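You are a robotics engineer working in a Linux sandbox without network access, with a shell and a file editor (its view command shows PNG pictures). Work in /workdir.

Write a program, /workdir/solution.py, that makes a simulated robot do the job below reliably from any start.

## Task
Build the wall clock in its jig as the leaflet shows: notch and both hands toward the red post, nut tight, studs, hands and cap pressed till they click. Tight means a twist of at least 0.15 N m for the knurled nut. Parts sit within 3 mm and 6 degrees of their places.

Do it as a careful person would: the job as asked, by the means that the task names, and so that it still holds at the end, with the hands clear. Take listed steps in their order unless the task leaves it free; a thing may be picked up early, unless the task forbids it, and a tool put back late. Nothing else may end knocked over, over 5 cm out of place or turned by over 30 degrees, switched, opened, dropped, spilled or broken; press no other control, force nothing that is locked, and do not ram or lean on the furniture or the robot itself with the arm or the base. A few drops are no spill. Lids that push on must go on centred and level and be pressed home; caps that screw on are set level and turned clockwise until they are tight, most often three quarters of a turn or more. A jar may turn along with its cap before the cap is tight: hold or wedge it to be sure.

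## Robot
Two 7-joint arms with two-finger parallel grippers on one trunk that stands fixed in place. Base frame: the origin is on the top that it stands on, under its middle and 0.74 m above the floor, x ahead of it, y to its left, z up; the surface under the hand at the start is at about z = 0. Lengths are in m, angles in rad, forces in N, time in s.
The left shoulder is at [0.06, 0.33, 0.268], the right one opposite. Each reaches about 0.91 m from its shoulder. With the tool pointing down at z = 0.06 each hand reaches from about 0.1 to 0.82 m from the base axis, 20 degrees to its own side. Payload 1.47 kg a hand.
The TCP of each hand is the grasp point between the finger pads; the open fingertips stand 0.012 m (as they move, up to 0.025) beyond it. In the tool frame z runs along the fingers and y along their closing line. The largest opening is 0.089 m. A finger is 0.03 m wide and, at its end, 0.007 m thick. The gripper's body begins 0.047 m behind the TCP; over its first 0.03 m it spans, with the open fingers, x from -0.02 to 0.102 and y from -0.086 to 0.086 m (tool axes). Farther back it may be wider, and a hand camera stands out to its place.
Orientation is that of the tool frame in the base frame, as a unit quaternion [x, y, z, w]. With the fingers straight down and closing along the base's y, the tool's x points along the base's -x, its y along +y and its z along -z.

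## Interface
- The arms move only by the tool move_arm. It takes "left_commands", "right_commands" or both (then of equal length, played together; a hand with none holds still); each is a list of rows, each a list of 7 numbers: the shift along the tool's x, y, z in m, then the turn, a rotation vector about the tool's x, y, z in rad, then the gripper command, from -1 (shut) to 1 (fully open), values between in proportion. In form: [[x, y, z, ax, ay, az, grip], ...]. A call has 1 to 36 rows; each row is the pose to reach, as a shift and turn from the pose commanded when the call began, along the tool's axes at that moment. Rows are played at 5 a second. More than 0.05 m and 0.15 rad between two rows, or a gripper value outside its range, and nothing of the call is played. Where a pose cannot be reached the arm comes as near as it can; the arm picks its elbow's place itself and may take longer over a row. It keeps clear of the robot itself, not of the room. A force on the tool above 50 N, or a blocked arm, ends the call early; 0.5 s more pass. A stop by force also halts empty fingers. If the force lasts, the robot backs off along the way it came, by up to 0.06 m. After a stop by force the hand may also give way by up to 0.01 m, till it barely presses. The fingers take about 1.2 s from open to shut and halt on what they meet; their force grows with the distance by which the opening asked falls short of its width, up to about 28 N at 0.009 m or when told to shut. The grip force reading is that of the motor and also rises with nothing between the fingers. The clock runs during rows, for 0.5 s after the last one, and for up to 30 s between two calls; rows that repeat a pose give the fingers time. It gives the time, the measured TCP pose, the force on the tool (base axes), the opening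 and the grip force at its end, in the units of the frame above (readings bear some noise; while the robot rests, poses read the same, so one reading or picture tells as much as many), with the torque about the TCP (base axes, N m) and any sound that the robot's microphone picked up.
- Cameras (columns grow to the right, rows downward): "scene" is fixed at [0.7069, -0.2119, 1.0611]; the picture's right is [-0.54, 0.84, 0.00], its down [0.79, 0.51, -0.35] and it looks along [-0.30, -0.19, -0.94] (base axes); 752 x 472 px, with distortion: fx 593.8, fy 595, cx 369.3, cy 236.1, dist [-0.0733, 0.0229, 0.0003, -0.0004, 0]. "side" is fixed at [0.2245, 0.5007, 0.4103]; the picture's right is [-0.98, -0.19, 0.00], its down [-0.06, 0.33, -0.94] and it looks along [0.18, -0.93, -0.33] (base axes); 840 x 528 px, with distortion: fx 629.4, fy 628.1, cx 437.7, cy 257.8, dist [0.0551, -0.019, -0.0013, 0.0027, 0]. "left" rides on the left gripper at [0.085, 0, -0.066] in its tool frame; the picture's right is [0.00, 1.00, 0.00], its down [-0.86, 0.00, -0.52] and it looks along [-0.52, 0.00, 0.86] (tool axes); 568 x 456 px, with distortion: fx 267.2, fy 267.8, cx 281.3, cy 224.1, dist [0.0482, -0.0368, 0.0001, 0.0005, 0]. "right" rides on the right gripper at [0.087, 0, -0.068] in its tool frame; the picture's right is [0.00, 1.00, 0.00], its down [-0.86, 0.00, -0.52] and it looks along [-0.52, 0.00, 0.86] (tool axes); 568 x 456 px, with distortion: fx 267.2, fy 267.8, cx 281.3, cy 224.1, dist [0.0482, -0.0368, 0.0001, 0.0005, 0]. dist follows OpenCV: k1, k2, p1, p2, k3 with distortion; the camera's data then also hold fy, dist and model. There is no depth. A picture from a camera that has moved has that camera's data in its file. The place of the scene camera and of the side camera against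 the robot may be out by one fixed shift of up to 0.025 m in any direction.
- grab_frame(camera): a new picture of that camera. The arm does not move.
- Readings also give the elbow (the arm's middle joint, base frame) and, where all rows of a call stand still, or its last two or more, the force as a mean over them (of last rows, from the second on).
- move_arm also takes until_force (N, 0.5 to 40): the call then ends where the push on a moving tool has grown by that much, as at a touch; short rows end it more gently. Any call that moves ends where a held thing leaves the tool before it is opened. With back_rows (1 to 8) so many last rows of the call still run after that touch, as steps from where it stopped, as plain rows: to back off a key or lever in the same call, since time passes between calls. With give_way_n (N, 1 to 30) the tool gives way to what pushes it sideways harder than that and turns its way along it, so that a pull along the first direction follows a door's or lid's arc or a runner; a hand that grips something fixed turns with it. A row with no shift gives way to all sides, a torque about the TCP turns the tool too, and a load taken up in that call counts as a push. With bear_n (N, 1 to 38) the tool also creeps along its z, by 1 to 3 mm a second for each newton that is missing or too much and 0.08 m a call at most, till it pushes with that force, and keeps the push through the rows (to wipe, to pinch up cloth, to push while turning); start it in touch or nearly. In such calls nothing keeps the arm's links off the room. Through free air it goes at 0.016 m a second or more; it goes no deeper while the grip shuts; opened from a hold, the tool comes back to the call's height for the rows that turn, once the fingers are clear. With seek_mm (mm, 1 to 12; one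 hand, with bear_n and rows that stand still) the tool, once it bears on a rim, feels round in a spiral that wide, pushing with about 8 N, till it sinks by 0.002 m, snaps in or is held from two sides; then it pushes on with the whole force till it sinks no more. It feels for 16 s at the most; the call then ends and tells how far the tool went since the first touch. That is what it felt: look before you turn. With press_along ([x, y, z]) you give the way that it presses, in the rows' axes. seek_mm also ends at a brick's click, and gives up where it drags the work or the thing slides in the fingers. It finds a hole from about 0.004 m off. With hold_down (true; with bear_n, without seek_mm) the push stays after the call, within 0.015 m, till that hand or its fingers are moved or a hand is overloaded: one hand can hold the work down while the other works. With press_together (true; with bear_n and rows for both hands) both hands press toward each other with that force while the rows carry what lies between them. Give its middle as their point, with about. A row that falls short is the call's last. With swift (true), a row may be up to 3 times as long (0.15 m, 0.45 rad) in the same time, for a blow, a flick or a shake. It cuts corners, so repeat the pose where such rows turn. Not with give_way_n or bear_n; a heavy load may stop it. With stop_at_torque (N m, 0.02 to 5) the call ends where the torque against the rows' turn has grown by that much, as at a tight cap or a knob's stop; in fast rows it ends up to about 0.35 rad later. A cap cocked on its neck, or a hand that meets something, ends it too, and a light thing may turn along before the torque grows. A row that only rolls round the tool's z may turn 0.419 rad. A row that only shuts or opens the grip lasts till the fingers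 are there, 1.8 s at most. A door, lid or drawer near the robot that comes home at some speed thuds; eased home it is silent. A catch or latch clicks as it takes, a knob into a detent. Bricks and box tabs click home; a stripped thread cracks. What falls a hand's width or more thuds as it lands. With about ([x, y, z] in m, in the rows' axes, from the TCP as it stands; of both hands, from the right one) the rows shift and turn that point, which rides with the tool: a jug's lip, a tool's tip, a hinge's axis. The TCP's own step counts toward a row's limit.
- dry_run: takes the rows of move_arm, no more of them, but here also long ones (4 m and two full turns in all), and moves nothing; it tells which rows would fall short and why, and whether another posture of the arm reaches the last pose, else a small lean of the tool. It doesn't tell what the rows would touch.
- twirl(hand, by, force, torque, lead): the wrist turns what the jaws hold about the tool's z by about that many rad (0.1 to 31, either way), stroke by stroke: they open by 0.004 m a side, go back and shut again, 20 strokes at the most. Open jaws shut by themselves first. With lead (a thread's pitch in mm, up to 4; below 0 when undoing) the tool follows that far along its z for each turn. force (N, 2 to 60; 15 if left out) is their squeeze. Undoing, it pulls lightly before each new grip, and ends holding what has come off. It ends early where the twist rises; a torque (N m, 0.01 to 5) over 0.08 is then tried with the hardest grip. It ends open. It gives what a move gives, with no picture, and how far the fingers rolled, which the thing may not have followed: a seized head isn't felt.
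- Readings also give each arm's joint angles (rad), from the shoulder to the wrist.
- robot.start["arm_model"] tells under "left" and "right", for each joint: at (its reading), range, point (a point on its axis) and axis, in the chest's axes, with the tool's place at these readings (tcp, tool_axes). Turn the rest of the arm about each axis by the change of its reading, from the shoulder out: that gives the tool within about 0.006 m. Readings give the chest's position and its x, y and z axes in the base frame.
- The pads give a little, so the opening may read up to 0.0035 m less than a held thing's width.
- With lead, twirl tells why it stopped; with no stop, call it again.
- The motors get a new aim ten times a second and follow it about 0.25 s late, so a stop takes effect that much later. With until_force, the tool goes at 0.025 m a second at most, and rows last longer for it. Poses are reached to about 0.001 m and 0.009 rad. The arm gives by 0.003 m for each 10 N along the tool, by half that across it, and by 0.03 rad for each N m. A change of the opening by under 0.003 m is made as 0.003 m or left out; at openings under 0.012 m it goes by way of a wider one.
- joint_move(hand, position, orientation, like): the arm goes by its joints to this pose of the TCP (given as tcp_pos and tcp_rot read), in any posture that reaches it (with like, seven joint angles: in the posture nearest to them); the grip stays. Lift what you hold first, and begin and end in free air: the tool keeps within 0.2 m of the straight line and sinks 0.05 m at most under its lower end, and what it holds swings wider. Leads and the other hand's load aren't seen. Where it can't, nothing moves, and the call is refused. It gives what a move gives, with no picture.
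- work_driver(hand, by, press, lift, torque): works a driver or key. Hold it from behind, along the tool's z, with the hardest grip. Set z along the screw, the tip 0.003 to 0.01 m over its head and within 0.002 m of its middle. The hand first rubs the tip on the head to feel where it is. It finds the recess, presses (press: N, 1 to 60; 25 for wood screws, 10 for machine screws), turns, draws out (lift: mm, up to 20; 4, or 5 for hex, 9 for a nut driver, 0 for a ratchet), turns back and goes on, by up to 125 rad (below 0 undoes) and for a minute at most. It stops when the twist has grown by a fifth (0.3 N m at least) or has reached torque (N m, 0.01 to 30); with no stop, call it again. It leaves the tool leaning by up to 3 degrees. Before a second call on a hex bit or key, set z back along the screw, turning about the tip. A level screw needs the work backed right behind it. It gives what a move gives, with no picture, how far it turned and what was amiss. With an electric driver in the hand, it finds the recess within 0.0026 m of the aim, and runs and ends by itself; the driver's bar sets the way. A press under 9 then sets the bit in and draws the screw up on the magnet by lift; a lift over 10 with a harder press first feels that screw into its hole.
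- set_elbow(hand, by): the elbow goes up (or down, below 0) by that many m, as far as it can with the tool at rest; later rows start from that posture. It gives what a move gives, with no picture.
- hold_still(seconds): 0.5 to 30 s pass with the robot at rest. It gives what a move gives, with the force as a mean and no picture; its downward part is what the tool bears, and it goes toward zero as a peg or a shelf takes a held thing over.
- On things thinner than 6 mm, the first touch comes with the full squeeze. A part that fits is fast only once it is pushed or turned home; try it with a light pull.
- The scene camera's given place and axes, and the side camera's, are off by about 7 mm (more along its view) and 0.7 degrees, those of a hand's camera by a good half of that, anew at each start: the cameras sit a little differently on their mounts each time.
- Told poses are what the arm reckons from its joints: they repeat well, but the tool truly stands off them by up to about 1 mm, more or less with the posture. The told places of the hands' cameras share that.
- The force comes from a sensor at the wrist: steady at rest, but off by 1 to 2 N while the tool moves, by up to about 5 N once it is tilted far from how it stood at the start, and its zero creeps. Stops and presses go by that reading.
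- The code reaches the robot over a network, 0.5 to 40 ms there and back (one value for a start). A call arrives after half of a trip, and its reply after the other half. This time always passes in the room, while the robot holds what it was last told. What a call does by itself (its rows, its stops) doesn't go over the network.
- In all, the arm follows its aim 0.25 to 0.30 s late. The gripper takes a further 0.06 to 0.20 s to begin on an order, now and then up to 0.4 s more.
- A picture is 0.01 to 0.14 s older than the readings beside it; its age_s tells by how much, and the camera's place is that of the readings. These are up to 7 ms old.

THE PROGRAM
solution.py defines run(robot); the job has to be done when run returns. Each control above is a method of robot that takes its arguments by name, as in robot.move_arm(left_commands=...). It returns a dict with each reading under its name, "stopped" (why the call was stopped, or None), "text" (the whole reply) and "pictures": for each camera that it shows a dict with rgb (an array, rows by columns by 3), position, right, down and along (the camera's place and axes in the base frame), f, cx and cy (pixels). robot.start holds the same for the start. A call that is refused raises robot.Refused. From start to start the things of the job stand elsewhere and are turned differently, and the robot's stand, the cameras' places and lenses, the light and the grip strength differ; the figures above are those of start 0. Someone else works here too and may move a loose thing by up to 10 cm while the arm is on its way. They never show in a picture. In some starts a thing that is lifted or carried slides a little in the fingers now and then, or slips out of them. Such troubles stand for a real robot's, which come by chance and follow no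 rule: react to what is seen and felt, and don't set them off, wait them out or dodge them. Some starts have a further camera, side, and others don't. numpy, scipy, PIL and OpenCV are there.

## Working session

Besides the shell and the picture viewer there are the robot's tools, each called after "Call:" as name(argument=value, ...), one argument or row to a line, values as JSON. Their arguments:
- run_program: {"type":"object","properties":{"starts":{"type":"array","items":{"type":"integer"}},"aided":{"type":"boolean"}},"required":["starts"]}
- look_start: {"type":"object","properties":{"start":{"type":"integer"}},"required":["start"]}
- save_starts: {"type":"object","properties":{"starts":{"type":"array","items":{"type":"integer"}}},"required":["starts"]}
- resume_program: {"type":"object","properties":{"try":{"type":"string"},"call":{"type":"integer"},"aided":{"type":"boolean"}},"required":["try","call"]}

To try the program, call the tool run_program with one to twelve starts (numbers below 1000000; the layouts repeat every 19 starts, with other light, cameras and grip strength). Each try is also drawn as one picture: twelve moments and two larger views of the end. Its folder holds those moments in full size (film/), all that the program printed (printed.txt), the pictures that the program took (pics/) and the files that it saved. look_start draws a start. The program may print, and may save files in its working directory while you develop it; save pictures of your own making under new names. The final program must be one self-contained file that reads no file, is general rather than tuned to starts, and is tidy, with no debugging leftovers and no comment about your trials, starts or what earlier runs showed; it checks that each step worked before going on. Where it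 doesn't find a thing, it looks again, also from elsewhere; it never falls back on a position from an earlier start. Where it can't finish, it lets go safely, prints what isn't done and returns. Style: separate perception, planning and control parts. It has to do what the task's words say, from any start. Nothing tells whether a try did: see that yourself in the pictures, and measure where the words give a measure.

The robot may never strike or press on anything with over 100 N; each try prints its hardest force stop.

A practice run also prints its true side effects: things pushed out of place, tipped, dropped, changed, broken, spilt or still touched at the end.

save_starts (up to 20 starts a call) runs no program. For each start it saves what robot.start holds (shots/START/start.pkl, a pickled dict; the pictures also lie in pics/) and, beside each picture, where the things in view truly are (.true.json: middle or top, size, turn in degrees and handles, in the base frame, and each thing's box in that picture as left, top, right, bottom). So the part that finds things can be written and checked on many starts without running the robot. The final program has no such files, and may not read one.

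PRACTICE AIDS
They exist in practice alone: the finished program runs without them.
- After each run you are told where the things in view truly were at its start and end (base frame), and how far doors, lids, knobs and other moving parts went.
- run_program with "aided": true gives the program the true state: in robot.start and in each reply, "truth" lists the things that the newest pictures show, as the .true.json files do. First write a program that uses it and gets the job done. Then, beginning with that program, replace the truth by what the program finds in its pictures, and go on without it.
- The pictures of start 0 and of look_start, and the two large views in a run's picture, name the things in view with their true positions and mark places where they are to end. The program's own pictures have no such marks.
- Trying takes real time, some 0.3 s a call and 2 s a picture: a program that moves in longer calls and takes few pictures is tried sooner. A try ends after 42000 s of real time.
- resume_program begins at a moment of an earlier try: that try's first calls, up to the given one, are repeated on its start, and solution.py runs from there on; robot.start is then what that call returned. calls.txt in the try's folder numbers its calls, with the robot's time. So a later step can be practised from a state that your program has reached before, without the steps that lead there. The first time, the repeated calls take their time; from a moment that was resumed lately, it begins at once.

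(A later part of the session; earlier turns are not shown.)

```bash
cd /workdir && cat src/45_rig.py src/47_scout.py
```

```text
class Rig:
    """The working arm with its camera and its load, moving among the things on the bench."""

    SIGHTING_OFFSETS = [(-0.05, 0, 0), (-0.03, 0.04, 0), (-0.03, -0.04, 0), (0, 0.045, 0), (0, -0.045, 0), (0, 0, -0.01)]

    def __init__(self, arm, bench):
        self.arm, self.bench = arm, bench
        self.mount = np.eye(4)
        self.load = None
        self.dropped = None  # what has slipped out, and where
        self.snaps_at_take = 0

    @property
    def load_pose(self):
        return self.arm.pose @ self.load.held

    @property
    def has_taken(self):
        """Whether the last grasp has lifted its thing, even if that has since slipped out."""
        return self.load is not None or self.dropped is not None

    def balls(self, opening=None):
        balls = gripper_balls(self.arm.opening if opening is None else opening)
        return balls if self.load is None else np.r_[balls, self.load.balls()]

    def rate(self, chains, margin=0.004, opening=None, solids=None):
        """For each chain of poses, the cost of passing it, and the postures along it."""
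        solids = self.bench.obstacles() if solids is None else solids
        if not len(chains):
            return np.zeros(0), []
        rated = self.arm.planner.postures(chains, self.balls(opening), solids, self.arm.posture, margin, 0.1 if self.load else 0.03)
        return np.array([cost for cost, _ in rated]), [postures for _, postures in rated]

    def go(self, chains, margin=0.004, bias=0.0, opening=None, solids=None):
        """Goes to the start of the best chain of poses that the arm can pass, and tells which it is, or None."""
        costs, postures = self.rate(chains, margin, opening, solids)
        costs = costs + bias
        for index in np.argsort(costs)[:min(4, np.isfinite(costs).sum())]:
            for _ in range(2):
                route = self.arm.planner.path(self.arm.posture, postures[index][0], self.balls(), self.bench.obstacles(), bool(self.load))
                if route is None:
                    log('no path', index)  #DBG
                    break
                arrived = self.arm.follow(route, chains[index][0])
                self.check_load()
                if self.arm.reply["stopped"]:
                    self.bench.surprises.append(Ball(self.arm.pose[:3, 3] + 0.05 * unit(chains[index][0][:3, 3] - self.arm.pose[:3, 3]), 0.03))
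                    raise Trouble("the arm ran into something")
                if arrived:
                    if len(chains[index]) == 1 or self.arm.can_pass(chains[index][1:]):
                        return index
                    break
        log('NO WAY', len(chains), np.isfinite(costs).sum())  #DBG
        return None

    def reach(self, chains, place_name, **options):
        index = self.go(chains, **options)
        if index is None:
            raise Trouble(f"the arm found no way to {place_name}")
        return index

    def rise(self, height):
        """Lifts the tool until the fingertips stand at least at this height."""
        missing = height - lowest_corner(self.arm.aim)
        if missing > 0.002:
            self.arm.shift(missing * Z, stride=0.02)

    # Looking

    def view(self, name='v'):
        self.arm.wait(0.5)
        view = View(self.arm.picture(), self.mount, self.arm.pose, self.arm.opening)
        _snap(self, name)  #DBG
        return view

    def arm_solids(self):
        """The whole arm as it stands, for the pictures of a fixed camera."""
        centres, radii = self.arm.kinematics.balls(self.arm.posture, gripper_balls(self.arm.opening)[-23:])
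        return self.arm.planner.own_base + self.bench.other_arm + [Ball(*ball) for ball in zip(centres[0], radii)]

    def screens(self, but=None):
        """What may hide a thing from the hand camera."""
        return self.bench.room()[1:4] + self.bench.things(but) + self.bench.other_arm + self.arm.planner.own_base

    def look_at(self, target, distance, azimuths=ALL_ROUND, elevations=(1.3,), name='v'):
        """A view of a target from one of these directions, earlier elevations preferred, or None."""
        screens = [solid for solid in self.screens() if solid.distance(target) > 0.0045]
        for farther, lower in ((0.0, 0.0), (0.05, 0.2), (0.1, 0.2)):
            options = [(viewpoint(target, distance + farther, azimuth, elevation - lower), 0.4 * rank)
                       for rank, elevation in enumerate(elevations) for azimuth in azimuths]
            options = [option for option in options if not hidden(screens, place(option[0], CAMERA_PLACE), target[None], 0.004)[0]]
            if self.go([[pose] for pose, _ in options], 0.008, np.array([bias for _, bias in options])) is not None:
                return self.view(name)
        return None

    def look_twice(self, target, distance, elevations, name='v'):
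        """Views of a target from two sides, as far as the arm gets there."""
        first = self.look_at(target, distance, ALL_ROUND, elevations, name)
        if first is None:
            return []
        away = first.eye - target
        azimuths = np.arctan2(away[1], away[0]) + np.array([1.0, -1.0, 1.5, -1.5, 2.1, -2.1])
        second = self.look_at(target, distance, azimuths, elevations, name)
        return [first] if second is None else [first, second]

    # Taking and setting down

    def approach(self, grasps, but, margin, bias=0.0):
        """Brings the open hand over the best of the grasps. Gives that grasp and two views of the part, or None."""
        solids = self.bench.obstacles(but)
        costs = np.array([grasp.cost for grasp in grasps]) + bias
        for opening in {grasp.width + grasp.gap for grasp in grasps}:
            group = [index for index, grasp in enumerate(grasps) if grasp.width + grasp.gap == opening]
            costs[group] += self.rate([grasps[index].chain() for index in group], margin, opening, solids)[0]
        for index in np.argsort(costs)[:min(3, np.isfinite(costs).sum())]:
            grasp = grasps[index]
            self.arm.set_opening(grasp.width + grasp.gap)
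            chains = [[grasp.back(0.025 + 0.03 * share) @ make_pose(share * np.array(offset)) for share in (1, 0.8, 0.6, 0.4, 0.2)]
                      + grasp.chain() for offset in self.SIGHTING_OFFSETS]
            if self.go(chains, margin, 0.3 * np.arange(len(chains)), grasp.width + grasp.gap, solids) is not None:
                aside = self.view('aside')
                if not self.arm.move(grasp.back(0.025), until_force=6):
                    raise Trouble("the hand met something on its way to a part")
                return grasp, [aside, self.view('hover')]
        return None

    def take(self, grasp, thing, pose, squeeze=0.0):
        """Lowers the hand into a grasp, shuts it to the opening `squeeze` and lifts the thing that lies at the pose."""
        arm, way, surface = self.arm, grasp.way, grasp.spare is not None
        arm.settle(grasp.back(0.015), -0.005 * way, 0.0004)
        touched = arm.touch((0.02 if surface else 0.015) * way, 2.5 if surface else 4, 0.002)
        short = (grasp.tool[:3, 3] - arm.pose[:3, 3]) @ way
        log('  take: touched', touched, 'short', mm(short))  #DBG
        if short > 0.0025:
            arm.move(grasp.back(0.04))
            raise Trouble(f"the fingers met something above the {thing.name}")
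        if surface and (grasp.spare or not touched):
            arm.shift(-(grasp.spare if touched else 0.005) * way)
        for _ in range(3):
            arm.set_opening(squeeze)
            if not arm.reply["stopped"]:
                break
            arm.set_opening(grasp.width + grasp.gap)
        arm.wait(0.5)
        origin, caught = arm.pose, -0.0035 < arm.opening - grasp.width < 0.0025
        if caught:
            arm.lost_load = False
            self.load, self.snaps_at_take = Load(thing, squared(inverse(origin) @ pose), arm.opening, origin), arm.snaps
            log('  held', mm((inverse(origin) @ pose)[:3, 3]), mm(arm.opening))  #DBG
        else:
            arm.set_opening(grasp.width + grasp.gap)
        arm.move(grasp.back(0.035), stride=0.012)
        if not caught:
            raise Trouble(f"the fingers missed the {thing.name}")
        self.check_load()

    def check_load(self):
        """Raises Trouble if what the hand held has left it."""
        if self.load is not None and (self.arm.opening < self.load.width - 0.0017 or self.arm.lost_load):
            self.dropped, self.load, self.arm.lost_load = (self.load.thing, self.load_pose[:3, 3]), None, False
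            raise Trouble(f"the {self.dropped[0].name} slipped out of the fingers")

    def release(self, gap=0.008):
        width, self.load = self.load.width, None
        self.arm.set_opening(width + gap)
        self.arm.lost_load = False

    def set_down(self, tools, solids=None, bias=0.0):
        """Puts the load down with the tool at the best of these poses, and tells where it then lies."""
        chains = [[tool @ make_pose(-0.04 * Z), shifted(tool, 0.006 * Z)] for tool in tools]
        tool = tools[self.reach(chains, "a place to set its load down", margin=0.0, bias=bias, solids=solids)]
        self.arm.move(shifted(tool, 0.008 * Z), until_force=5)
        self.arm.touch(-0.011 * Z, 2.5)
        self.check_load()
        pose = self.load_pose
        self.release()
        self.arm.move(self.arm.aim @ make_pose(-0.04 * Z))
        return pose

    # Fitting

    def insert(self, seat, search, start, force=2.5, seek=False, tries=9):
        """Lowers the load from the height `start` to its seat, trying offsets until it has passed all barriers."""
        arm, offset = self.arm, np.zeros(3)
        for _ in range(tries):
            above = seat @ flat_pose(*offset, start - seat[2, 3])
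            arm.settle(above @ inverse(self.load.held), 0.004 * Z, about=self.load.held[:3, 3])
            self.check_load()
            landed = inverse(seat) @ self.load_pose
            for _ in range(3):
                touched = arm.touch((seat[2, 3] - 0.002 - self.load_pose[2, 3]) * Z, force)
                height = self.load_pose[2, 3]
                if not touched or height < seat[2, 3] + 0.008 or search.explains(height):
                    break
            log('  insert', self.load.thing.name, 'offset', mm(landed[:2, 3]), round(np.degrees(yaw_of(landed)), 2), 'stop', mm(height), touched)  #DBG
            if seek and not search.is_through(height):
                arm.seek()
                log('  seek', mm((inverse(seat) @ self.load_pose)[:2, 3]), mm(self.load_pose[2, 3]))  #DBG
            self.check_load()
            if search.is_through(self.load_pose[2, 3]):
                return
            if 'peek' in _LOG: _LOG['peek']('stopped')  #DBG
            offset = search.stopped((*landed[:2, 3], yaw_of(landed)), height)
            arm.shift((start - self.load_pose[2, 3]) * Z, stride=0.005)
        raise Trouble(f"the {self.load.thing.name} did not go on")

    def press_home(self, tools, opening, point, share):
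        """Presses with the fingertips, which touch at each of these tool poses.

        The push acts on the line that lies by `share` of the way from the tool's axis to the point. Tells whether something clicked."""
        arm, snaps = self.arm, self.arm.snaps
        arm.set_opening(opening)
        nearest = min(tools, key=lambda tool: np.linalg.norm(turn_of(inverse(tool) @ arm.aim)))
        step = inverse(nearest) @ arm.aim
        if np.linalg.norm(step[:2, 3]) > 0.005 or np.linalg.norm(turn_of(step)) > 0.3:
            chains = [[shifted(tool, 0.035 * Z), shifted(tool, 0.016 * Z)] for tool in tools]
            nearest = tools[self.reach(chains, "a part that is to be pressed", margin=0.001)]
        arm.settle(shifted(nearest, 0.014 * Z), 0.005 * Z, 0.0004)
        unloaded = arm.wrench
        for _ in range(2):
            touched = arm.touch((nearest[2, 3] - 0.004 - arm.aim[2, 3]) * Z, 2.5)
            if not touched or arm.pose[2, 3] < nearest[2, 3] + 0.003:
                break
        log('  press from', mm(arm.pose[:3, 3] - nearest[:3, 3]), touched)  #DBG
        if touched:
            arm.press(unloaded, share * place(inverse(nearest), point)[1])
        arm.move(shifted(nearest, 0.03 * Z))
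        return arm.snaps > snaps


class Scout:
    """Takes the hand camera where it is needed to find and measure things, and enters them on the bench's map."""

    def __init__(self, rig):
        self.rig, self.bench = rig, rig.bench
        self.missing = [STUD_BODY] * 4 + [NUT_BODY, CAP_BODY]  # loose parts that have yet to be found
        self.scene_mount, self.scene_quality = None, 0.45

    def calibrate(self):
        """Measures the jig and, with it, how the hand camera sits on its mount. Gives the views that it took."""
        rig, bench, views = self.rig, self.bench, []
        overview = rig.look_at(place(bench.jig, (0.02, 0, 0.11)), 0.24, elevations=(1.4, 1.2), name='over')
        if overview is not None:
            turns = np.radians(np.arange(-15, 16, 1.5))
            bench.jig = search([overview], JIG_MARKS, (-0.07, -0.07), (0.07, 0.07), turns, bench.jig, 0.003)[0][1]
        first = yaw_of(rig.arm.pose)
        for quarter in range(4):
            azimuths = first + quarter * np.pi / 2 + np.array([0.0, -0.3, 0.3])
            target = place(bench.jig, (0.012, 0.012, 0.068)) + (0.045 - 0.03 * quarter) * heading(azimuths[0] + np.pi / 2)
            views.append(rig.look_at(target, 0.19, azimuths, (1.3, 1.05) if quarter % 2 else (0.95, 1.2), name='jig'))
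        views = [view for view in views if view is not None]
        if len(views) >= 3:
            guess = best_turn(views, jig_outline(), bench.jig, np.radians(np.arange(-21, 22, 3)), 27, jig_solids)
            if self.adopt_calibration(*calibrate(views, guess)):
                return views
        raise Trouble("the jig could not be measured")

    def adopt_calibration(self, mount, jig, support):
        log('calib', mm(mount[:3, 3]), np.degrees(turn_of(mount)), mm(jig[:3, 3]), np.degrees(yaw_of(jig)), support)  #DBG
        if support > 0.7:
            self.rig.mount, self.bench.jig, self.bench.shaft = mount, jig, jig
        return support > 0.7

    def survey(self, views=(), low=Bench.AREA_LOW, high=Bench.AREA_HIGH, sweep=0):
        """Adds views from above until the open spots of a part of the work area have been seen twice.

        Each later sweep looks from other sides and from lower down."""
        bench, rig, views = self.bench, self.rig, list(views)
        solids = rig.screens() + ([leaflet_solid(bench.jig @ flat_pose(0.25, 0))] if bench.leaflet is None else [])
        spots = bench.surface(0.025, low, high).reshape(-1, 3) + 0.012 * Z
        spots = spots[distance_to(solids, spots) > 0.005]
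        targets = [np.linspace(start + 0.13, end - 0.13, int((end - start) / 0.18) + 1) for start, end in zip(low, high)]
        poses = [viewpoint(place(bench.jig, target), 0.3 - 0.04 * min(sweep, 1), azimuth + 0.4 * sweep, (1.4, 1.05, 0.8)[sweep % 3])
                 for azimuth in np.arange(6) * np.pi / 3 for target in lattice(*targets, 0.0)]
        poses = [pose for pose, cost in zip(poses, rig.rate([[pose] for pose in poses], 0.015)[0]) if cost < 1.8]

        def covered(view):
            return view.sees(spots, solids, 0.004) & (np.linalg.norm(spots - view.eye, axis=1) < 0.42)

        example = views[0] if views else rig.view()
        covers = [covered(example.moved_to(pose)) for pose in poses]
        seen = sum(covered(view) * 1 for view in views) + np.zeros(len(spots))
        for _ in range(min(9, len(poses))):
            gains = np.array([np.mean(cover * np.select([seen == 0, seen == 1], [1.0, 0.4])) for cover in covers])
            if gains.max() < 0.02:
                break
            picks = np.argsort(-gains)[:8]
            index = rig.go([[poses[pick]] for pick in picks], 0.015, -4 * gains[picks] / gains.max())
            if index is None:
                break
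            views.append(rig.view('survey'))
            poses.pop(picks[index])
            seen += covers.pop(picks[index])
            log('survey', gains[picks[index]], np.mean(seen == 0), np.mean(seen == 1))  #DBG
        return views

    def take_stock(self, views):
        """Finds the leaflet, the parts board, the face and the loose parts."""
        bench = self.bench
        for sweep in range(3):
            views = self.survey(views if sweep == 0 else (), sweep=sweep)
            if sweep == 0 and not self.adopt_calibration(*calibrate(views, bench.jig, (4, 0))):
                views = [view.remounted(self.rig.mount) for view in views]
            if bench.leaflet is None:
                leaflet, support = find_leaflet(views, bench.jig, jig_solids(bench.jig))
                log('leaflet', mm(place(inverse(bench.jig), leaflet[:3, 3])), support)  #DBG
                bench.leaflet = leaflet if support > 0.3 else None
            if bench.board is None:
                self.enter_board(views)
            if bench.face is None:
                self.enter_face(views)
            if bench.board is not None and bench.face is not None:
                self.enter_items(views)
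                if not self.missing or sweep > 0:
                    return
        raise Trouble("the parts board or the clock face was not found")

    def enter_board(self, views):
        bench = self.bench
        board, support = find_board(views, bench.jig, Bench.AREA_LOW, Bench.AREA_HIGH, jig_solids(bench.jig))
        log('board', mm(place(inverse(bench.jig), board[:3, 3])), support)  #DBG
        if support > 0.45:
            bench.board = board
            bench.waiting = {part: board @ flat_pose(*part.slot, RIDGE_TOP) for part in bench.waiting or BOARD_PARTS}

    def enter_face(self, views):
        bench = self.bench
        face, support = find_face(views, bench.jig, Bench.AREA_LOW, Bench.AREA_HIGH, jig_solids(bench.jig))
        log('face', mm(place(inverse(bench.jig), face[:3, 3])), np.degrees(yaw_of(inverse(bench.jig) @ face)), support)  #DBG
        if support > 0.55:
            bench.face = face
            bench.stand = face[:2, 3] if bench.stand is None else bench.stand

    def enter_items(self, views, low=Bench.AREA_LOW, high=Bench.AREA_HIGH):
        for item in find_items(views, self.bench.surface(0.002, low, high), self.rig.screens(), self.missing, self.bench.loose):
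            self.bench.loose.append(item)
            self.missing.remove(item.body)
        log('missing', [body.name for body in self.missing])  #DBG

    def look_for(self, body, near=None):
        """Searches for a loose part, first round the point where it was last seen and then everywhere."""
        areas = [(Bench.AREA_LOW, Bench.AREA_HIGH, sweep) for sweep in range(3)]
        if near is not None:
            middle = place(inverse(self.bench.jig), near)[:2]
            areas = [(middle - 0.135, middle + 0.135, sweep) for sweep in range(2)] + areas
        count = self.missing.count(body)
        for low, high, sweep in areas:
            self.enter_items(self.survey((), low, high, sweep), low, high)
            if self.missing.count(body) < count:
                return
        raise Trouble(f"a {body.name} was not found")

    def lose(self, item):
        self.bench.loose.remove(item)
        self.missing.append(item.body)

    def inspect(self, item):
        """Measures a loose part from close by and tells whether it is still there."""
        views = self.rig.look_twice(item.centre, 0.15, (1.1, 1.35, 0.8), name='inspect')
        if not views:
            return True
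        level = self.bench.level_under(item)
        pose, mismatch = locate_body(views, item.body, item.centre, level, self.rig.screens() + self.bench.neighbours(item), item.pose)
        log('inspect', item.body.name, len(views), mm(place(pose, item.body.middle) - item.centre), pose[:3, 2], mismatch)  #DBG
        _tell(self.rig, item.body, pose)  #DBG
        if mismatch < MISMATCH_LIMIT:
            item.pose = pose
        return mismatch < MISMATCH_LIMIT

    def measure_face(self):
        """Measures the face on its stand from close by; if it is not where it was, searches for it."""
        bench = self.bench
        for sweep in range(3):
            views = self.rig.look_twice(bench.face[:3, 3] + 0.006 * Z, 0.21, (1.3, 1.1), name='face')
            solids = self.rig.screens(bench.face)
            disc, _ = best_fit(views, disc_outline(), [bench.face], (0.01, 0.01, 0.001, 1e-6, 1e-6, 1e-6), solids)
            face, support = fit_face(views, turn_to_notch(views, disc, solids), solids)
            log('face', mm(place(inverse(bench.jig), face[:3, 3])), np.degrees(turn_of(inverse(bench.jig) @ face)), support)  #DBG
            _tell(self.rig, 'face', face)  #DBG
            if support > 0.6:
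                bench.face = flat_pose(*face[:2, 3], yaw_of(face), face[2, 3])
                return
            self.enter_face(self.survey(sweep=sweep))
        raise Trouble("the clock face was not found on its stand")

    def measure_dial(self, views):
        """Measures the face in the jig and tells the share of its edges that was found."""
        bench = self.bench
        guess = shifted(bench.face_seat, FACE_THICKNESS * Z) if bench.dial is None else bench.dial
        solids = bench.fittings + jig_solids(bench.jig)[3:5] + ([Ball(self.rig.load_pose[:3, 3], 0.013)] if self.rig.load else [])
        dial, support = fit_face(views, guess, solids, (0.002, 0.002, 0.002, 0.005, 0.005, 0.01), 4)
        log('dial', mm(place(inverse(bench.jig), dial[:3, 3])), np.degrees(turn_of(inverse(bench.jig) @ dial)), support)  #DBG
        return dial, support

    def sight_shaft(self, stack):
        """Measures the shaft, on which the parts stand as high as `stack`, and gives the views that it took."""
        bench = self.bench
        views = self.rig.look_twice(bench.shaft[:3, 3] + (SHAFT_TIP + 0.003) * Z, 0.135, (1.0, 1.2, 0.85), name='shaft')
        if stack < SHAFT_TIP - 0.008:
            shaft, support = locate_shaft(views, bench.shaft, stack, [])
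            log('shaft', mm(place(inverse(bench.jig), shaft[:3, 3])), support, len(views))  #DBG
            if support > 0.5 and len(views) == 2 and np.linalg.norm((shaft - bench.jig)[:2, 3]) < 0.003:
                bench.shaft = flat_pose(*shaft[:2, 3], yaw_of(bench.jig))
        return views

    def measure_seated(self, part):
        """How a part on the shaft lies relative to its seat, and the share of its edges that was found."""
        views, seat = self.sight_shaft(part.seat + part.height + 0.001), self.bench.seat(part)
        spreads = (0.001, 0.001, 0.002, 1e-6, *((0.05, 0.08) if part.blade else (1e-6, 1e-6)))
        pose, support = fit_outline(views, part_outline(part), seat, jig_solids(self.bench.shaft)[3:4], spreads, 4)
        log('seated', part.name, mm(place(inverse(seat), pose[:3, 3])), np.degrees(turn_of(inverse(seat) @ pose)), support)  #DBG
        _tell(self.rig, part, seat)  #DBG
        return inverse(seat) @ pose, support

    def align_scene_camera(self):
        """Corrects the fixed camera's place by the jig, if it now sees the jig better than before."""
        view, jig = View(self.rig.arm.picture("scene")), self.bench.jig
        _snap(self.rig, 'scene')  #DBG
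        solids = jig_solids(jig) + self.rig.arm_solids()
        seen, support = fit_outline([view], jig_outline(), jig, solids, (0.02, 0.02, 0.015, 1e-6, 1e-6, 0.015), 24)
        quality = support * np.mean(view.sees(place(jig, ring(0.06, POST_TOP)), self.rig.arm_solids()))
        log('scene', mm((seen - jig)[:3, 3]), np.degrees(yaw_of(inverse(jig) @ seen)), support, quality)  #DBG
        if quality > self.scene_quality:
            self.scene_mount, self.scene_quality = inverse(view.told) @ jig @ inverse(seen) @ view.told, quality

    def sight_held_face(self):
        """Corrects the face's pose in the fingers if the fixed camera shows that it has slid."""
        rig = self.rig
        if self.scene_mount is None:
            return
        rig.arm.wait(0.5)
        view, expected = View(rig.arm.picture("scene"), self.scene_mount), rig.load_pose @ make_pose(FACE_THICKNESS * Z)
        _snap(self.rig, 'heldface')  #DBG
        face, support = fit_face([view], expected, rig.arm_solids(), (0.005, 0.005, 1e-6, 1e-6, 1e-6, 0.05), 6)
        slide = inverse(expected) @ face
        log('held face', mm(slide[:3, 3]), np.degrees(yaw_of(slide)), support, 'at', mm(place(inverse(self.bench.jig), face[:3, 3])))  #DBG
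        _tell(self.rig, 'face', expected)  #DBG
        if support > 0.6 and np.linalg.norm(slide[:2, 3]) + 0.1 * abs(yaw_of(slide)) > 0.002:
            rig.load.held = rig.load.held @ slide

    def sight_load(self):
        """Corrects the pose of a small part in the fingers if the hand camera shows that it has slid."""
        rig, view = self.rig, self.rig.view('held')
        rig.check_load()
        thing = rig.load.thing
        if isinstance(thing, Part):
            pose, support = fit_outline([view], part_outline(thing), rig.load_pose, (), (0.002, 0.002, 0.001, 0.01, 0.01, 0.03 if thing.blade else 1e-4), 3, margin=0.0)
            log('in hand', thing.name, mm((inverse(view.tool) @ pose - rig.load.held)[:3, 3]), np.degrees(turn_of(inverse(rig.load_pose) @ pose)), support)  #DBG
        _tell(rig, thing, rig.load_pose)  #DBG
```

```bash
cd /workdir && sed -n 1,270p src/50_job.py
```

```text
# ======================================================================================================================
# The job
# ======================================================================================================================

def find_jig(arms, pictures):
    """A first guess at the jig's pose. Where it doesn't show, the hands go up, turn and look again."""
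    for attempt in range(5):
        found = []
        for camera, picture in pictures.items():
            view = View(picture, tool=arms[camera].pose if camera in arms else None)
            score, pose = search([view], JIG_MARKS, (-0.1, -0.85), (0.9, 0.85), np.arange(36) * np.pi / 18)[0]
            found.append((score + 0.2 * (camera in arms and score > 0.6), pose, view))
        score, pose, view = max(found, key=lambda result: result[0])
        log('jig', score, pose[:2, 3], np.degrees(yaw_of(pose)))  #DBG
        if score > 0.6:
            return search([view], JIG_MARKS, (-0.02, -0.02), (0.02, 0.02), np.radians(np.arange(-9, 10)), pose, 0.002)[0][1]
        for arm in arms.values():
            outward = np.sign(arm.kinematics.shoulder[1])
            arm.move(turned(shifted(arm.aim, 0.03 * Z), arm.aim[:3, 3], 0.6 * outward * Z), until_force=8)
            arm.wait()
        pictures = {camera: arms["left"].picture(camera) for camera in pictures}
    raise Trouble("the jig was not found")


def park(idle, working, bench):
    """Takes the idle arm out of the way and enters it on the bench's map."""
    shoulder = idle.kinematics.shoulder
    centres, radii = working.kinematics.balls(working.posture, gripper_balls(FULL_OPENING)[-12:])
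    bench.other_arm = [Ball(centre, radius + 0.02) for centre, radius in zip(centres[0], radii)]
    bench.other_arm.append(Box.spanning(bench.jig, (0.41, -2, 0), (1, 2, 2)))  # the jig's turn is not yet well known
    poses = [hand_down(shoulder * (1, 1, 0) + 0.21 * heading(yaw) + 0.55 * Z, yaw + np.pi + turn)
             for yaw in np.radians(np.arange(-90, 91, 10)) for turn in (-0.8, 0.0, 0.8)]
    gaps = np.array([np.linalg.norm(pose[:3, 3] - place(bench.jig, (0, -0.25, 0.3))) for pose in poses])
    Rig(idle, bench).go([[pose] for pose in poses], 0.02, 3 * np.maximum(0.65 - gaps, 0))
    centres, radii = idle.kinematics.balls(idle.posture, np.array([(0, 0, z, 0.11) for z in (-0.05, -0.15, -0.25)]))
    bench.other_arm = [Ball(*ball) for ball in zip(centres[0], radii)] + [Column(shoulder, 0.1, 0, 0.37)]
    working.reply = idle.reply


class Job:
    """The steps of the leaflet. Each raises Trouble if it has not worked, and may then be tried again."""

    HOVER = SHAFT_TIP + 0.022  # height of a part's underside while it is lined up with the shaft
    TIGHT = 0.22  # N m
    SKEW_LIMIT = np.radians(3)

    def __init__(self, robot):
        self.robot = robot
        self.arm = self.bench = self.rig = self.scout = None
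        self.entry = None  # the hole into which the level hand has last set a stud
        self.unclicked = []

    def steps(self):
        return [("finding the jig and the parts", self.get_bearings),
                ("making room", self.make_room),
                ("measuring the shaft", lambda: self.scout.sight_shaft(MOVEMENT_TOP + 0.003)),
                ("the hanger", lambda: self.mount_flat(HANGER)),
                ("the rubber washer", lambda: self.mount_flat(RUBBER)),
                ("the clock face", self.mount_face),
                ("the brass washer", lambda: self.mount_flat(BRASS)),
                ("putting the nut on", lambda: self.lay_on(NUT)),
                ("tightening the nut", self.tighten_nut),
                *[(f"hour stud {number}", partial(self.mount_stud, number)) for number in range(1, 5)],
                ("the hour hand", lambda: self.mount_hand(HOUR)),
                ("the minute hand", lambda: self.mount_hand(MINUTE)),
                ("the cap", self.mount_cap)]

    # Preparing

    def get_bearings(self):
        """Finds the jig, picks the arm that works, calibrates its camera and finds the other things."""
        if self.arm is None:
            arms = {side: Arm(self.robot, side) for side in ("left", "right")}
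            self.bench = bench = Bench(find_jig(arms, self.robot.start["pictures"]))
            self.arm, idle = sorted(arms.values(), key=lambda arm: np.linalg.norm(arm.kinematics.shoulder - bench.jig[:3, 3]))
            self.rig = Rig(self.arm, bench)
            self.scout = Scout(self.rig)
            _watch_over(self)  #DBG
            park(idle, self.arm, bench)
            self.arm.set_opening(0.03)
        self.scout.take_stock(self.scout.calibrate())

    def make_room(self):
        """Moves the loose parts away that the hand would run into, or that the mounted face would cover."""
        bench = self.bench
        pinch = self.choose_pinch()
        passes = [(tool, Pinch.OPENING) for tool in pinch.chain(bench.face, bench.face_seat)]
        passes += [(grasp.tool, grasp.width + grasp.gap) for part, pose in bench.waiting.items()
                   for grasp in part_grasps(part, pose, bench.things(part))[:2]]
        bench.reserve(passes)
        tries = {}
        for _ in range(16):
            items = [item for item in bench.loose if bench.in_the_way(item) and tries.get(item, 0) < 2]
            if not items:
                return
            item = min(items, key=lambda item: tries.get(item, 0))
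            tries[item] = tries.get(item, 0) + 1
            try:
                if self.still_there(item) and bench.in_the_way(item):
                    self.lay_aside(item)
            except Trouble as trouble:
                log('TROUBLE making room', trouble)  #DBG
                self.recover()

    def choose_pinch(self):
        """The best way to take the face to the jig. If there is none, the face is first turned on its stand."""
        rig, bench = self.rig, self.bench

        def rate(chains):
            return rig.rate(chains, 0.002, Pinch.OPENING, bench.room() + bench.things(bench.face) + bench.other_arm)[0]

        pinches = [Pinch(angle, side) for angle in np.radians(np.arange(20, 341, 5)) for side in (1, -1)]
        pinches = [pinches[index] for index in np.flatnonzero(np.isfinite(rate([pinch.ending(bench.face_seat) for pinch in pinches])))]
        for _ in range(4):
            self.scout.measure_face()
            chains = [pinch.chain(bench.face, bench.face_seat) for pinch in pinches]
            costs = rate(chains)
            if np.isfinite(costs).any():
                costs += [2.0 * bench.crowding(chain, Pinch.OPENING) for chain in chains]
                log('pinch', np.degrees(pinches[np.argmin(costs)].angle), pinches[np.argmin(costs)].side, np.sort(costs)[:5])  #DBG
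                return pinches[np.argmin(costs)]
            turns = np.radians([20, -20, 30, -30, 40, -40, 55, -55, 75, -75, 110, -110, 150, -150])
            counts = [np.isfinite(rate([pinch.chain(bench.face @ flat_pose(0, 0, turn), bench.face_seat) for pinch in pinches])).sum() for turn in turns]
            log('turn', counts)  #DBG
            if not max(counts):
                break
            self.turn_face(np.clip(turns[np.argmax(counts - np.abs(turns))], -1, 1))
        raise Trouble("the arm cannot take the face by its rim")

    def turn_face(self, angle):
        """Turns the face on its stand, with a finger in its notch."""
        arm, face = self.arm, self.bench.face
        arm.set_opening(0.05)
        ways = list(itertools.product((1, -1), (0, np.pi)))
        chains = [[notch_hook(face, share * angle, height, *way) for share, height in ((0, 0.02), (0.5, 0.007), (1, 0.007))] for way in ways]
        way = ways[self.rig.reach(chains, "the notch of the face", margin=0.002)]
        arm.move(notch_hook(face, 0, 0.004, *way), until_force=5)
        if arm.move(notch_hook(face, 0, -0.007, *way), stride=0.002, until_force=3):
            arm.play([notch_hook(face, share * angle, -0.007, *way) for share in np.linspace(0, 1, 18)[1:]])
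        arm.shift(0.035 * Z)

    # Loose parts

    def still_there(self, item):
        """Measures a loose part; if it has gone, finds it again and tells that it had."""
        if self.scout.inspect(item):
            return True
        self.scout.lose(item)
        self.scout.look_for(item.body, item.centre)
        return False

    def take_item(self, item, grasps, margin):
        """Takes a loose part in the best of the grasps and tells whether the arm could reach any."""
        rig, bench = self.rig, self.bench
        approached = rig.approach(grasps, item, margin) if grasps else None
        if approached is None:
            return False
        grasp, views = approached
        pose, mismatch = relocate_item(views, item, rig.screens() + bench.neighbours(item)) or (item.pose, 0.0)
        log('relocate', mm((pose - item.pose)[:3, 3]), np.degrees(turn_of(pose @ inverse(item.pose))), mismatch)  #DBG
        _tell(rig, item.body, pose)  #DBG
        if mismatch > 1.5 * MISMATCH_LIMIT:
            raise Trouble(f"the {item.body.name} has moved")
        try:
            rig.take(grasp.following(item.pose, pose), item.body, pose)
        finally:
            if rig.has_taken:
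                bench.loose.remove(item)
        return True

    def lay_aside(self, item):
        """Puts a loose part down at an open spot, in the way in which it has to be taken to be mounted."""
        rig, bench = self.rig, self.bench
        solids = bench.obstacles(item) + self.arm.planner.no_hand_zone
        if not any(self.take_item(item, shifting_grasps(item, bench.level_under(item), gap, solids), 0.0) for gap in (0.008, 0.004, 0.002)):
            raise Trouble(f"the fingers cannot get at a {item.body.name}")
        self.put_away()

    def put_away(self):
        rig, bench, body = self.rig, self.bench, self.rig.load.thing
        rig.rise(0.06)
        spots = bench.free_spots(rig.load_pose[:3, 3], self.arm.kinematics.shoulder)[:40:4]
        options = [(flat_pose(*spot[:2], yaw) @ tool, rank + 0.1 * order) for order, spot in enumerate(spots) for yaw in ALL_ROUND[::2]
                   for rank, tool in enumerate(setting_down(body, rig.load.held))]
        pose = rig.set_down([tool for tool, _ in options], bias=np.array([bias for _, bias in options]))
        bench.loose.append(Item(body, pose))

    def fetch(self, body):
        """Gets a loose part into the hand, in a grasp in which it can be mounted."""
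        bench = self.bench
        for _ in range(5):
            if not any(item.body is body for item in bench.loose):
                self.scout.look_for(body)
            item = max((item for item in bench.loose if item.body is body), key=lambda item: -item.attempts + bench.elbow_room(item))
            item.attempts += 1
            if not self.still_there(item):
                continue
            if self.take_item(item, mounting_grasps(item, bench.level_under(item)), 0.002):
                self.rig.rise(0.06)
                return
            self.lay_aside(item)
        raise Trouble(f"no {body.name} could be taken")

    # Parts that go on the shaft

    def take_part(self, part):
        """Gets a flat part into the hand from where it waits."""
        rig, bench = self.rig, self.bench
        if part not in bench.waiting:
            raise Trouble(f"the {part.name} is lost")
        guess = bench.waiting[part]
        grasps = part_grasps(part, guess, bench.obstacles(part))
        later = [min(rig.rate(self.shaft_chains(part, inverse(grasp.tool) @ guess)[::3], 0.0, grasp.width)[0]) for grasp in grasps[:14]]
        approached = rig.approach(grasps[:14], part, -0.001, np.array(later))
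        if approached is None:
            raise Trouble(f"the arm found no way to the {part.name}")
        grasp, views = approached
        pose, support = fit_outline(views, part_outline(part), guess, (), (0.003, 0.003, 0.001, 1e-6, 1e-6, 0.04 if part.blade else 1e-6), 7)
        log('part', part.name, mm(place(inverse(guess), pose[:3, 3])), np.degrees(yaw_of(inverse(guess) @ pose)), support, 'lean', np.degrees(np.arccos(-grasp.tool[2, 2])))  #DBG
        _tell(rig, part, pose)  #DBG
        if support < 0.5:
            rig.rise(0.1)
            self.scout.enter_board(self.scout.survey())
            raise Trouble(f"the {part.name} is not in its place on the board")
        if bench.dial is None:
            self.scout.align_scene_camera()
        try:
            rig.take(grasp.following(guess, pose), part, pose, squeeze=0.0185 if part is RUBBER else 0.0)
        finally:
            if rig.has_taken:
                del bench.waiting[part]
        rig.rise(0.07)

    def shaft_chains(self, part, held):
        """The ways for the tool to bring a part, held like this, down over the shaft."""
        return [[self.bench.shaft @ flat_pose(0, 0, turn, z) @ inverse(held) for z in (self.HOVER, SHAFT_TIP + 0.008)]
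                for turn in ([0.0] if part.blade else ALL_ROUND)]

    def thread(self, part):
        """Lowers the part in the hand over the shaft."""
        rig, bench = self.rig, self.bench
        turn = ALL_ROUND[rig.reach(self.shaft_chains(part, rig.load.held), "the shaft", margin=0.002)]
        self.scout.sight_load()
        search = HoleSearch(shaft_barriers(part.hole, part.seat), (0.0005, 0.0005, 0.0))
        rig.insert(bench.shaft @ flat_pose(0, 0, turn, part.seat), search, SHAFT_TIP + 0.003, seek=part is not HANGER)

    def lay_on(self, part):
        """Brings a part onto the shaft, unless it is there already."""
        if part not in self.bench.stack:
            if part in BODIES:
                self.fetch(BODIES[part])
            else:
                self.take_part(part)
            self.thread(part)
            self.rig.release(0.012 if part is NUT else 0.006)
            self.bench.stack.append(part)

    def check_on_shaft(self, part):
        """Makes sure by sight that a part lies on its seat, and tells by how much it is turned there."""
        self.rig.rise(SHAFT_TIP + 0.015)
        error, support = self.scout.measure_seated(part)
        if support < 0.3 or np.linalg.norm(error[:2, 3]) > 0.003:
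            raise Trouble(f"the {part.name} does not lie on its seat")
        return yaw_of(error)

    def mount_flat(self, part):
        """Lays a flat part on the shaft, with its long end, if it has one, toward the red post."""
        self.lay_on(part)
```

```bash
cd /workdir && sed -n 270,510p src/50_job.py; cat src/60_debug.py
```

```text
        self.lay_on(part)
        for _ in range(4):
            error = self.check_on_shaft(part)
            if abs(error) < self.SKEW_LIMIT:
                return
            self.turn_on_shaft(part, error)
        raise Trouble(f"the {part.name} does not point to the red post")

    def turn_on_shaft(self, part, error):
        """Takes hold of a part that lies askew on its seat, and turns it straight."""
        rig, arm, seat = self.rig, self.arm, self.bench.seat(part)
        hub = make_pose((part.grips[0], 0, max(part.tips, 0.0) + 0.002))
        ways = [[seat @ flat_pose(0, 0, turn) @ hub @ fingers_at(np.zeros(3), yaw) for turn in (error, 0.0)] for yaw in (0, np.pi)]
        arm.set_opening(2 * part.radius + 0.008)
        askew, straight = ways[rig.reach([[shifted(way[0], 0.05 * Z)] for way in ways], f"the {part.name}")]
        arm.settle(shifted(askew, 0.025 * Z), 0.005 * Z, 0.0004)
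        arm.touch(-0.025 * Z, stride=0.002)
        arm.set_opening(0)
        arm.move(shifted(straight, (arm.aim - askew)[2, 3] * Z), swing=0.05, about=place(inverse(askew), seat[:3, 3]), stop_at_torque=0.15)
        arm.set_opening(2 * part.radius + 0.006)

    def mount_face(self):
        rig, arm, bench = self.rig, self.arm, self.bench
        pinch = self.choose_pinch()
        self.scout.align_scene_camera()
        face, seat = bench.face, bench.face_seat
        arm.set_opening(Pinch.OPENING)
        chain = pinch.chain(face, seat)
        rig.reach([chain], "the rim of the face", margin=0.002, solids=bench.obstacles(face))
        arm.move(pinch.scoop(face, 0), stride=0.003, until_force=4)
        if np.linalg.norm((arm.pose - pinch.scoop(face, 0))[:3, 3]) > 0.005:
            arm.move(chain[0])
            raise Trouble("the fingers ran into the rim of the face")
        arm.play([pinch.scoop(face, share) for share in np.linspace(0, 1, 13)[1:]])
        arm.set_opening(0)
        arm.wait(0.5)
        if not 0.002 < arm.opening < 0.008:
            arm.set_opening(Pinch.OPENING)
            arm.play([pinch.scoop(face, share) for share in np.linspace(1, 0, 13)[1:]])
            arm.move(chain[0])
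            raise Trouble("the fingers missed the rim of the face")
        arm.lost_load = False
        rig.load = Load(FACE, inverse(pinch.tool(np.eye(4))) @ make_pose(-FACE_THICKNESS * Z), arm.opening, arm.pose)
        arm.move(chain[3], stride=0.012, swing=0.04)
        rig.check_load()
        arm.move(chain[5], stride=0.02, swing=0.06, about=rig.load.held[:3, 3])
        rig.check_load()
        self.scout.sight_held_face()
        barriers = shaft_barriers(FACE.hole, FACE.seat) + [(RED_POST_TOP + 0.001, RED_POST[0], NOTCH_HALF_WIDTH - RED_POST_RADIUS)]
        rig.insert(seat, HoleSearch(barriers, (0.0008, 0.0008, 0.006)), SHAFT_TIP + 0.004, force=1.5, tries=16)
        rig.release()
        arm.move(arm.aim @ make_pose(-0.026 * Z), stride=0.005)
        arm.shift(0.07 * Z)
        bench.face, bench.reserved, bench.dial = None, [], shifted(seat, FACE_THICKNESS * Z)
        self.check_face()

    def check_face(self):
        bench = self.bench
        dial, support = self.scout.measure_dial(self.rig.look_twice(bench.jig[:3, 3] + 0.11 * Z, 0.18, (1.3, 1.1), name='dial'))
        _tell(self.rig, 'face', dial)  #DBG
        error = inverse(shifted(bench.face_seat, FACE_THICKNESS * Z)) @ dial
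        if support < 0.5 or np.linalg.norm(error[:3, 3]) > 0.0035 or np.linalg.norm(turn_of(error)) > 0.05:
            raise Trouble("the face does not lie on its seat")
        bench.dial = flat_pose(*dial[:2, 3], yaw_of(dial), bench.dial[2, 3])

    def straddle_nut(self):
        """Brings the open fingers round the nut, just above the face; twirling lets the hand drift."""
        arm, point = self.arm, self.bench.shaft[:3, 3] + (self.bench.dial[2, 3] + 0.003) * Z
        if arm.opening < NUT_BODY.width + 0.008:
            arm.set_opening(NUT_BODY.width + 0.012)
        tool = fingers_at(point, yaw_of(arm.pose))
        if np.linalg.norm((arm.pose - tool)[:3, 3]) > 0.01:
            tools = [fingers_at(point, yaw) for yaw in ALL_ROUND]
            tool = tools[self.rig.reach([[shifted(tool, 0.04 * Z), shifted(tool, 0.002 * Z)] for tool in tools], "the nut", margin=0.001)]
        arm.move(tool, until_force=5)

    def tighten_nut(self):
        """Runs the nut down until the twist rises, and tries it once more with the wrist."""
        arm = self.arm
        for _ in range(12):
            self.straddle_nut()
            arm.call("twirl", None, hand=arm.side, by=9, torque=self.TIGHT)
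            if arm.reply["stopped"] and "twist" in arm.reply["stopped"]:
                arm.set_opening(0)
                arm.wait(0.5)
                gripped, before = abs(arm.opening - NUT_BODY.width) < 0.004, arm.pose
                stopped = arm.play(arm.line(arm.aim @ make_pose(turn=0.25 * Z), swing=0.015), stop_at_torque=0.19)["stopped"]
                log('nut check', gripped, stopped, np.degrees(turn_of(inverse(before) @ arm.pose)), arm.reading('wrist_torque'))  #DBG
                arm.set_opening(NUT_BODY.width + 0.01)
                if gripped and stopped:
                    self.check_on_shaft(NUT)
                    self.check_face()
                    return
        raise Trouble("the nut did not get tight")

    def mount_hand(self, part):
        self.mount_flat(part)
        self.press_on_shaft(part, 0.008)
        self.mount_flat(part)

    def mount_cap(self):
        self.lay_on(CAP)
        self.check_on_shaft(CAP)
        self.press_on_shaft(CAP, 0.0)
        self.check_on_shaft(CAP)

    def press_on_shaft(self, part, opening):
        top = self.bench.shaft[:3, 3] + (part.seat + part.height + 0.001) * Z
        tools = [hand_down(top + fingertip(opening) * Z, yaw) for yaw in yaw_of(self.arm.aim) + ALL_ROUND]
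        self.click(f"the {part.name}", tools, opening, top)

    def click(self, name, tools, opening, point, share=0.0):
        """Presses a part until it clicks, unless it has clicked on its way in."""
        snaps = self.rig.snaps_at_take
        if not any(self.arm.snaps > snaps or self.rig.press_home(tools, opening, point, share) for _ in range(3)):
            self.unclicked.append(name)
            log('UNCLICKED', name)  #DBG

    # Studs. They lie on their sides, so a level hand sets them in; it reaches only some holes, and a hand
    # from above takes them on from there.

    def mount_stud(self, count):
        """Gets the studs in the face up to this count."""
        bench = self.bench
        if len(bench.studs) < count:
            self.enter_stud()
        if bench.studs[-1] == self.entry and count < 4:
            self.move_stud()
        self.press_stud(bench.studs[-1])
        self.rig.view('pressed'); _tell(self.rig, STUD_BODY, bench.hole(bench.studs[-1]))  #DBG

    def enter_stud(self):
        """Sets a loose stud into the open hole that a level hand reaches best."""
        rig, bench = self.rig, self.bench
        self.fetch(STUD_BODY)
        held = rig.load.held
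        rig.load.held = held @ flat_pose(0, 0, np.pi * (held[2, 0] > 0))
        self.scout.sight_load()
        ways = list(itertools.product(bench.open_holes, np.radians(np.arange(-72, 73, 12))))
        chains = [[bench.hole(*way) @ make_pose((back, 0, height)) @ inverse(rig.load.held)
                   for back, height in ((0.03, 0.022), (0, 0.02), (0, 0.004))] for way in ways]
        self.entry, turn = ways[rig.reach(chains, "a hole for a stud", margin=0.001)]
        dial, support = self.scout.measure_dial([rig.view('aim')])
        _tell(rig, STUD_BODY, rig.load_pose)  #DBG
        shift = place(dial, STUD_HOLES[self.entry]) - bench.hole(self.entry)[:3, 3] if support > 0.5 else np.zeros(3)
        self.arm.move(shifted(bench.hole(self.entry, turn), 0.017 * Z) @ inverse(rig.load.held))
        self.set_stud(self.entry, shifted(bench.hole(self.entry, turn), shift), 0.0006)

    def press_stud(self, index):
        """The studs lie beyond the posts that bear the face, so one finger holds the face down while the other presses."""
        height, span = STUD_BODY.height + 0.0008, FULL_OPENING + FINGER_THICKNESS
        top = self.bench.hole(index) @ make_pose(height * Z)
        chords = [top @ flat_pose(0, 0, skew) @ make_pose(turn=-height / span * Y) for skew in (-0.44, 0.44)]
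        tools = [chord @ hand_down((-FULL_OPENING / 2 - 0.001, 0, fingertip(FULL_OPENING)), side * np.pi / 2)
                 for chord in chords for side in (1, -1)]
        self.click(f"the stud at {3 * (4 - index)} o'clock", tools, FULL_OPENING, top[:3, 3], 0.52)

    def set_stud(self, index, seat, spread):
        search = HoleSearch([(seat[2, 3] + STUD_PIN, 0.0, 0.0008)], (spread, spread, 0.0))
        self.rig.insert(seat, search, seat[2, 3] + STUD_PIN + 0.003)
        self.rig.release()
        self.bench.studs.append(index)
        self.arm.shift(0.03 * Z)

    def move_stud(self):
        """Takes the latest stud from above out of its hole and sets it into another."""
        rig, arm, bench = self.rig, self.arm, self.bench
        source, target = bench.studs[-1], bench.open_holes[0]
        pose, way = shifted(bench.hole(source), 0.001 * Z), (bench.hole(target) - bench.hole(source))[:3, 3]
        grasps = [Grasp(fingers_at(pose[:3, 3] + 0.002 * Z, yaw), STUD_BODY.width, 0.012, spare=None) for yaw in ALL_ROUND + yaw_of(pose)]
        arm.set_opening(grasps[0].width + grasps[0].gap)
        chains = [[grasp.back(0.04), shifted(grasp.back(0.045), way), shifted(grasp.back(0.001), way)] for grasp in grasps]
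        grasp = grasps[rig.reach(chains, "a stud in the face", margin=0.001)]
        rig.view('station'); _tell(rig, STUD_BODY, pose)  #DBG
        try:
            rig.take(grasp, STUD_BODY, pose)
        finally:
            if rig.has_taken:
                bench.studs.pop()
        rig.rise(SHAFT_TIP + 0.016)
        arm.shift(way)
        self.scout.sight_load()
        self.set_stud(target, shifted(pose, way - 0.001 * Z), 0.0004)

    # The whole

    def recover(self):
        """After a step has failed: puts down what the hand holds, and lifts the hand clear."""
        rig = self.rig
        if rig is None:
            return
        rig.rise(SHAFT_TIP + 0.025)
        if rig.dropped is not None:
            (thing, point), rig.dropped = rig.dropped, None
            log('DROPPED', thing.name, 'at', mm(place(inverse(self.bench.jig), point)))  #DBG
            self.arm.wait(2); self.arm.set_opening(0.03); rig.look_twice(point * (1, 1, 0) + 0.04 * Z, 0.24, (1.35, 1.1), name='dropped'); _tell(rig, thing, make_pose(point))  #DBG
            if isinstance(thing, Body):
                self.scout.missing.append(thing)
                self.scout.look_for(thing, point)
        if rig.load is not None and isinstance(rig.load.thing, Body):
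            self.put_away()
        elif rig.load is not None:
            part, origin = rig.load.thing, rig.load.origin
            self.bench.waiting[part] = rig.set_down([origin])
        rig.rise(SHAFT_TIP + 0.025)

    def build(self):
        """Does the steps in turn, and tells what is not done."""
        steps = self.steps()
        for number, (name, step) in enumerate(steps):
            if number < _LOG.get('from', 0): continue  #DBG
            _save(self, number, name)  #DBG
            for attempt in range(4):
                try:
                    step()
                    break
                except Trouble as trouble:
                    log('TROUBLE', name, trouble)  #DBG
                    if _LOG.get('strict'): raise  #DBG
                    try:
                        self.recover()
                    except Trouble as second:
                        log('TROUBLE in recover', second)  #DBG
                        pass
                    if attempt == 2 and number > 0: log('SKIPPED', name); print('SKIPPED', name, trouble); break  #DBG
                    if attempt == 3:
                        return [f"{name}: {trouble}"] + [later for later, _ in steps[number + 1:]]
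        self.rig.rise(0.2)
        return [f"{name}: no click was heard" for name in self.unclicked]


def run(robot):
    for shortfall in Job(robot).build():
        print("Not done:", shortfall)
def _snap(rig, name):  #DBG
    a = rig.arm; r = a.grabbed; cam = next(iter(r['pictures'])); _LOG['truth'] = r.get('truth')  #DBG
    ld = rig.load  #DBG
    pickle.dump({'pic': dict(r['pictures'][cam]), 'tool': a.pose if cam == a.side else None, 'tool_': a.pose, 'w': a.opening, 'truth': r.get('truth'), 'q': a.posture, 'mount': rig.mount if cam == a.side else np.eye(4), 'jig': rig.bench.jig, 'shaft': rig.bench.shaft, 'load': ld and (ld.thing.name, ld.held)}, open('%04d_%s.pkl' % (_LOG['calls'], name), 'wb'))  #DBG
_NAMES = {'hanger': ('steel hanger', (.021, 0, .001)), 'rubber washer': ('rubber washer', (0, 0, .0015)), 'brass washer': ('brass washer', (0, 0, .001)), 'nut': ('knurled nut', (0, 0, .0045)), 'hour hand': ('short hour hand', (.018, 0, .0035)), 'minute hand': ('long minute hand', (.028, 0, .0035)), 'cap': ('white cap', (0, 0, .0055)), 'stud': ('hour stud', (0, 0, .002)), 'face': ('poured clock face', (0, 0, -.003)), 'clock face': ('poured clock face', (0, 0, .003))}  #DBG
def _tell(rig, thing, pose):  #DBG
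    name, off = _NAMES[getattr(thing, 'name', thing)]; c = place(pose, off)  #DBG
    ts = [t for t in _LOG.get('truth') or [] if t['name'] == name]  #DBG
    if not ts: return log('    TRUTH', name, 'not shown') if _LOG.get('truth') is not None else None  #DBG
    t = min(ts, key=lambda t: np.linalg.norm(t['centre'] - c)); d = np.array(t['centre']) - c  #DBG
    log('    TRUTH', name, 'minus expected: tool', mm(d @ rig.arm.pose[:3, :3]).round(1), 'jig', mm(d @ rig.bench.jig[:3, :3]).round(1), 'yaw', round(np.degrees(wrap(np.radians(t['yaw'] + 90) - yaw_of(pose)))), 'tilt', t['tilt'], round(np.degrees(np.arccos(np.clip(pose[2, 2], -1, 1)))), t['foot_top_z'])  #DBG
def _watch_over(job):  #DBG
    def hook(a):  #DBG
        if a is not job.arm: return  #DBG
        c, r = a.kinematics.balls(a.posture, np.zeros((0, 4))); b = job.bench; s = b.room() + b.things()  #DBG
        g = np.array([x.distance(c[0]) - r for x in s]); i, j = np.unravel_index(g.argmin(), g.shape)  #DBG
        if g.min() < 0.004: log('LINK CLOSE', mm(g.min()), 'solid', i, 'ball', j, a.posture)  #DBG
    def peek(name):  #DBG
        job.arm.picture('scene' if job.rig.load and job.rig.load.thing is FACE else None); _snap(job.rig, name)  #DBG
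        if job.rig.load: _tell(job.rig, job.rig.load.thing, job.rig.load_pose)  #DBG
    _LOG['hook'] = hook; _LOG['peek'] = peek  #DBG
def _save(job, number, name):  #DBG
    log('STEP', number, name)  #DBG
    names = {id(v): k for k, v in globals().items() if isinstance(v, (Part, Body)) or (isinstance(v, type) and v.__module__ == Job.__module__)}  #DBG
    names[id(job.robot)] = 'robot'  #DBG
    class P(pickle.Pickler):  #DBG
        def persistent_id(s, o): return names.get(id(o))  #DBG
    if job.arm is None: return  #DBG
    reply = job.arm.reply; job.arm.grabbed = None; job.arm.reply = {k: v for k, v in reply.items() if k != 'pictures'}  #DBG
    with open('state_%02d.pk' % number, 'wb') as f: P(f).dump((job, number, _LOG['calls']))  #DBG
def _restore(robot, path):  #DBG
    class U(pickle.Unpickler):  #DBG
        def persistent_load(s, k): return robot if k == 'robot' else globals()[k]  #DBG
    job, _LOG['from'], _LOG['calls'] = U(open(path, 'rb')).load(); _watch_over(job); job.arm.planner = Planner(job.arm.kinematics); job.bench.__dict__.setdefault('surprises', [])  #DBG
    if 'stack' not in job.bench.__dict__: job.bench.__dict__.pop('fittings'); job.bench.stack = [p for p, n in ((HANGER, 3), (RUBBER, 4), (BRASS, 6), (NUT, 7), (HOUR, 13), (MINUTE, 14)) if n < _LOG['from']]; job.bench.studs = [i for i in range(4) if i not in job.open_holes]; job.entry = None  #DBG
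    return job  #DBG
def run(robot):  #DBG
    _watch(2400)  #DBG
    try:  #DBG
        job = _restore(robot, RESUME) if 'RESUME' in globals() else Job(robot)  #DBG
        for shortfall in job.build(): print('Not done:', shortfall); log('NOT DONE', shortfall)  #DBG
        log('END'); job.arm.picture('scene'); _snap(job.rig, 'end')  #DBG
    except BaseException: log(traceback.format_exc()); print('EXC')  #DBG
```

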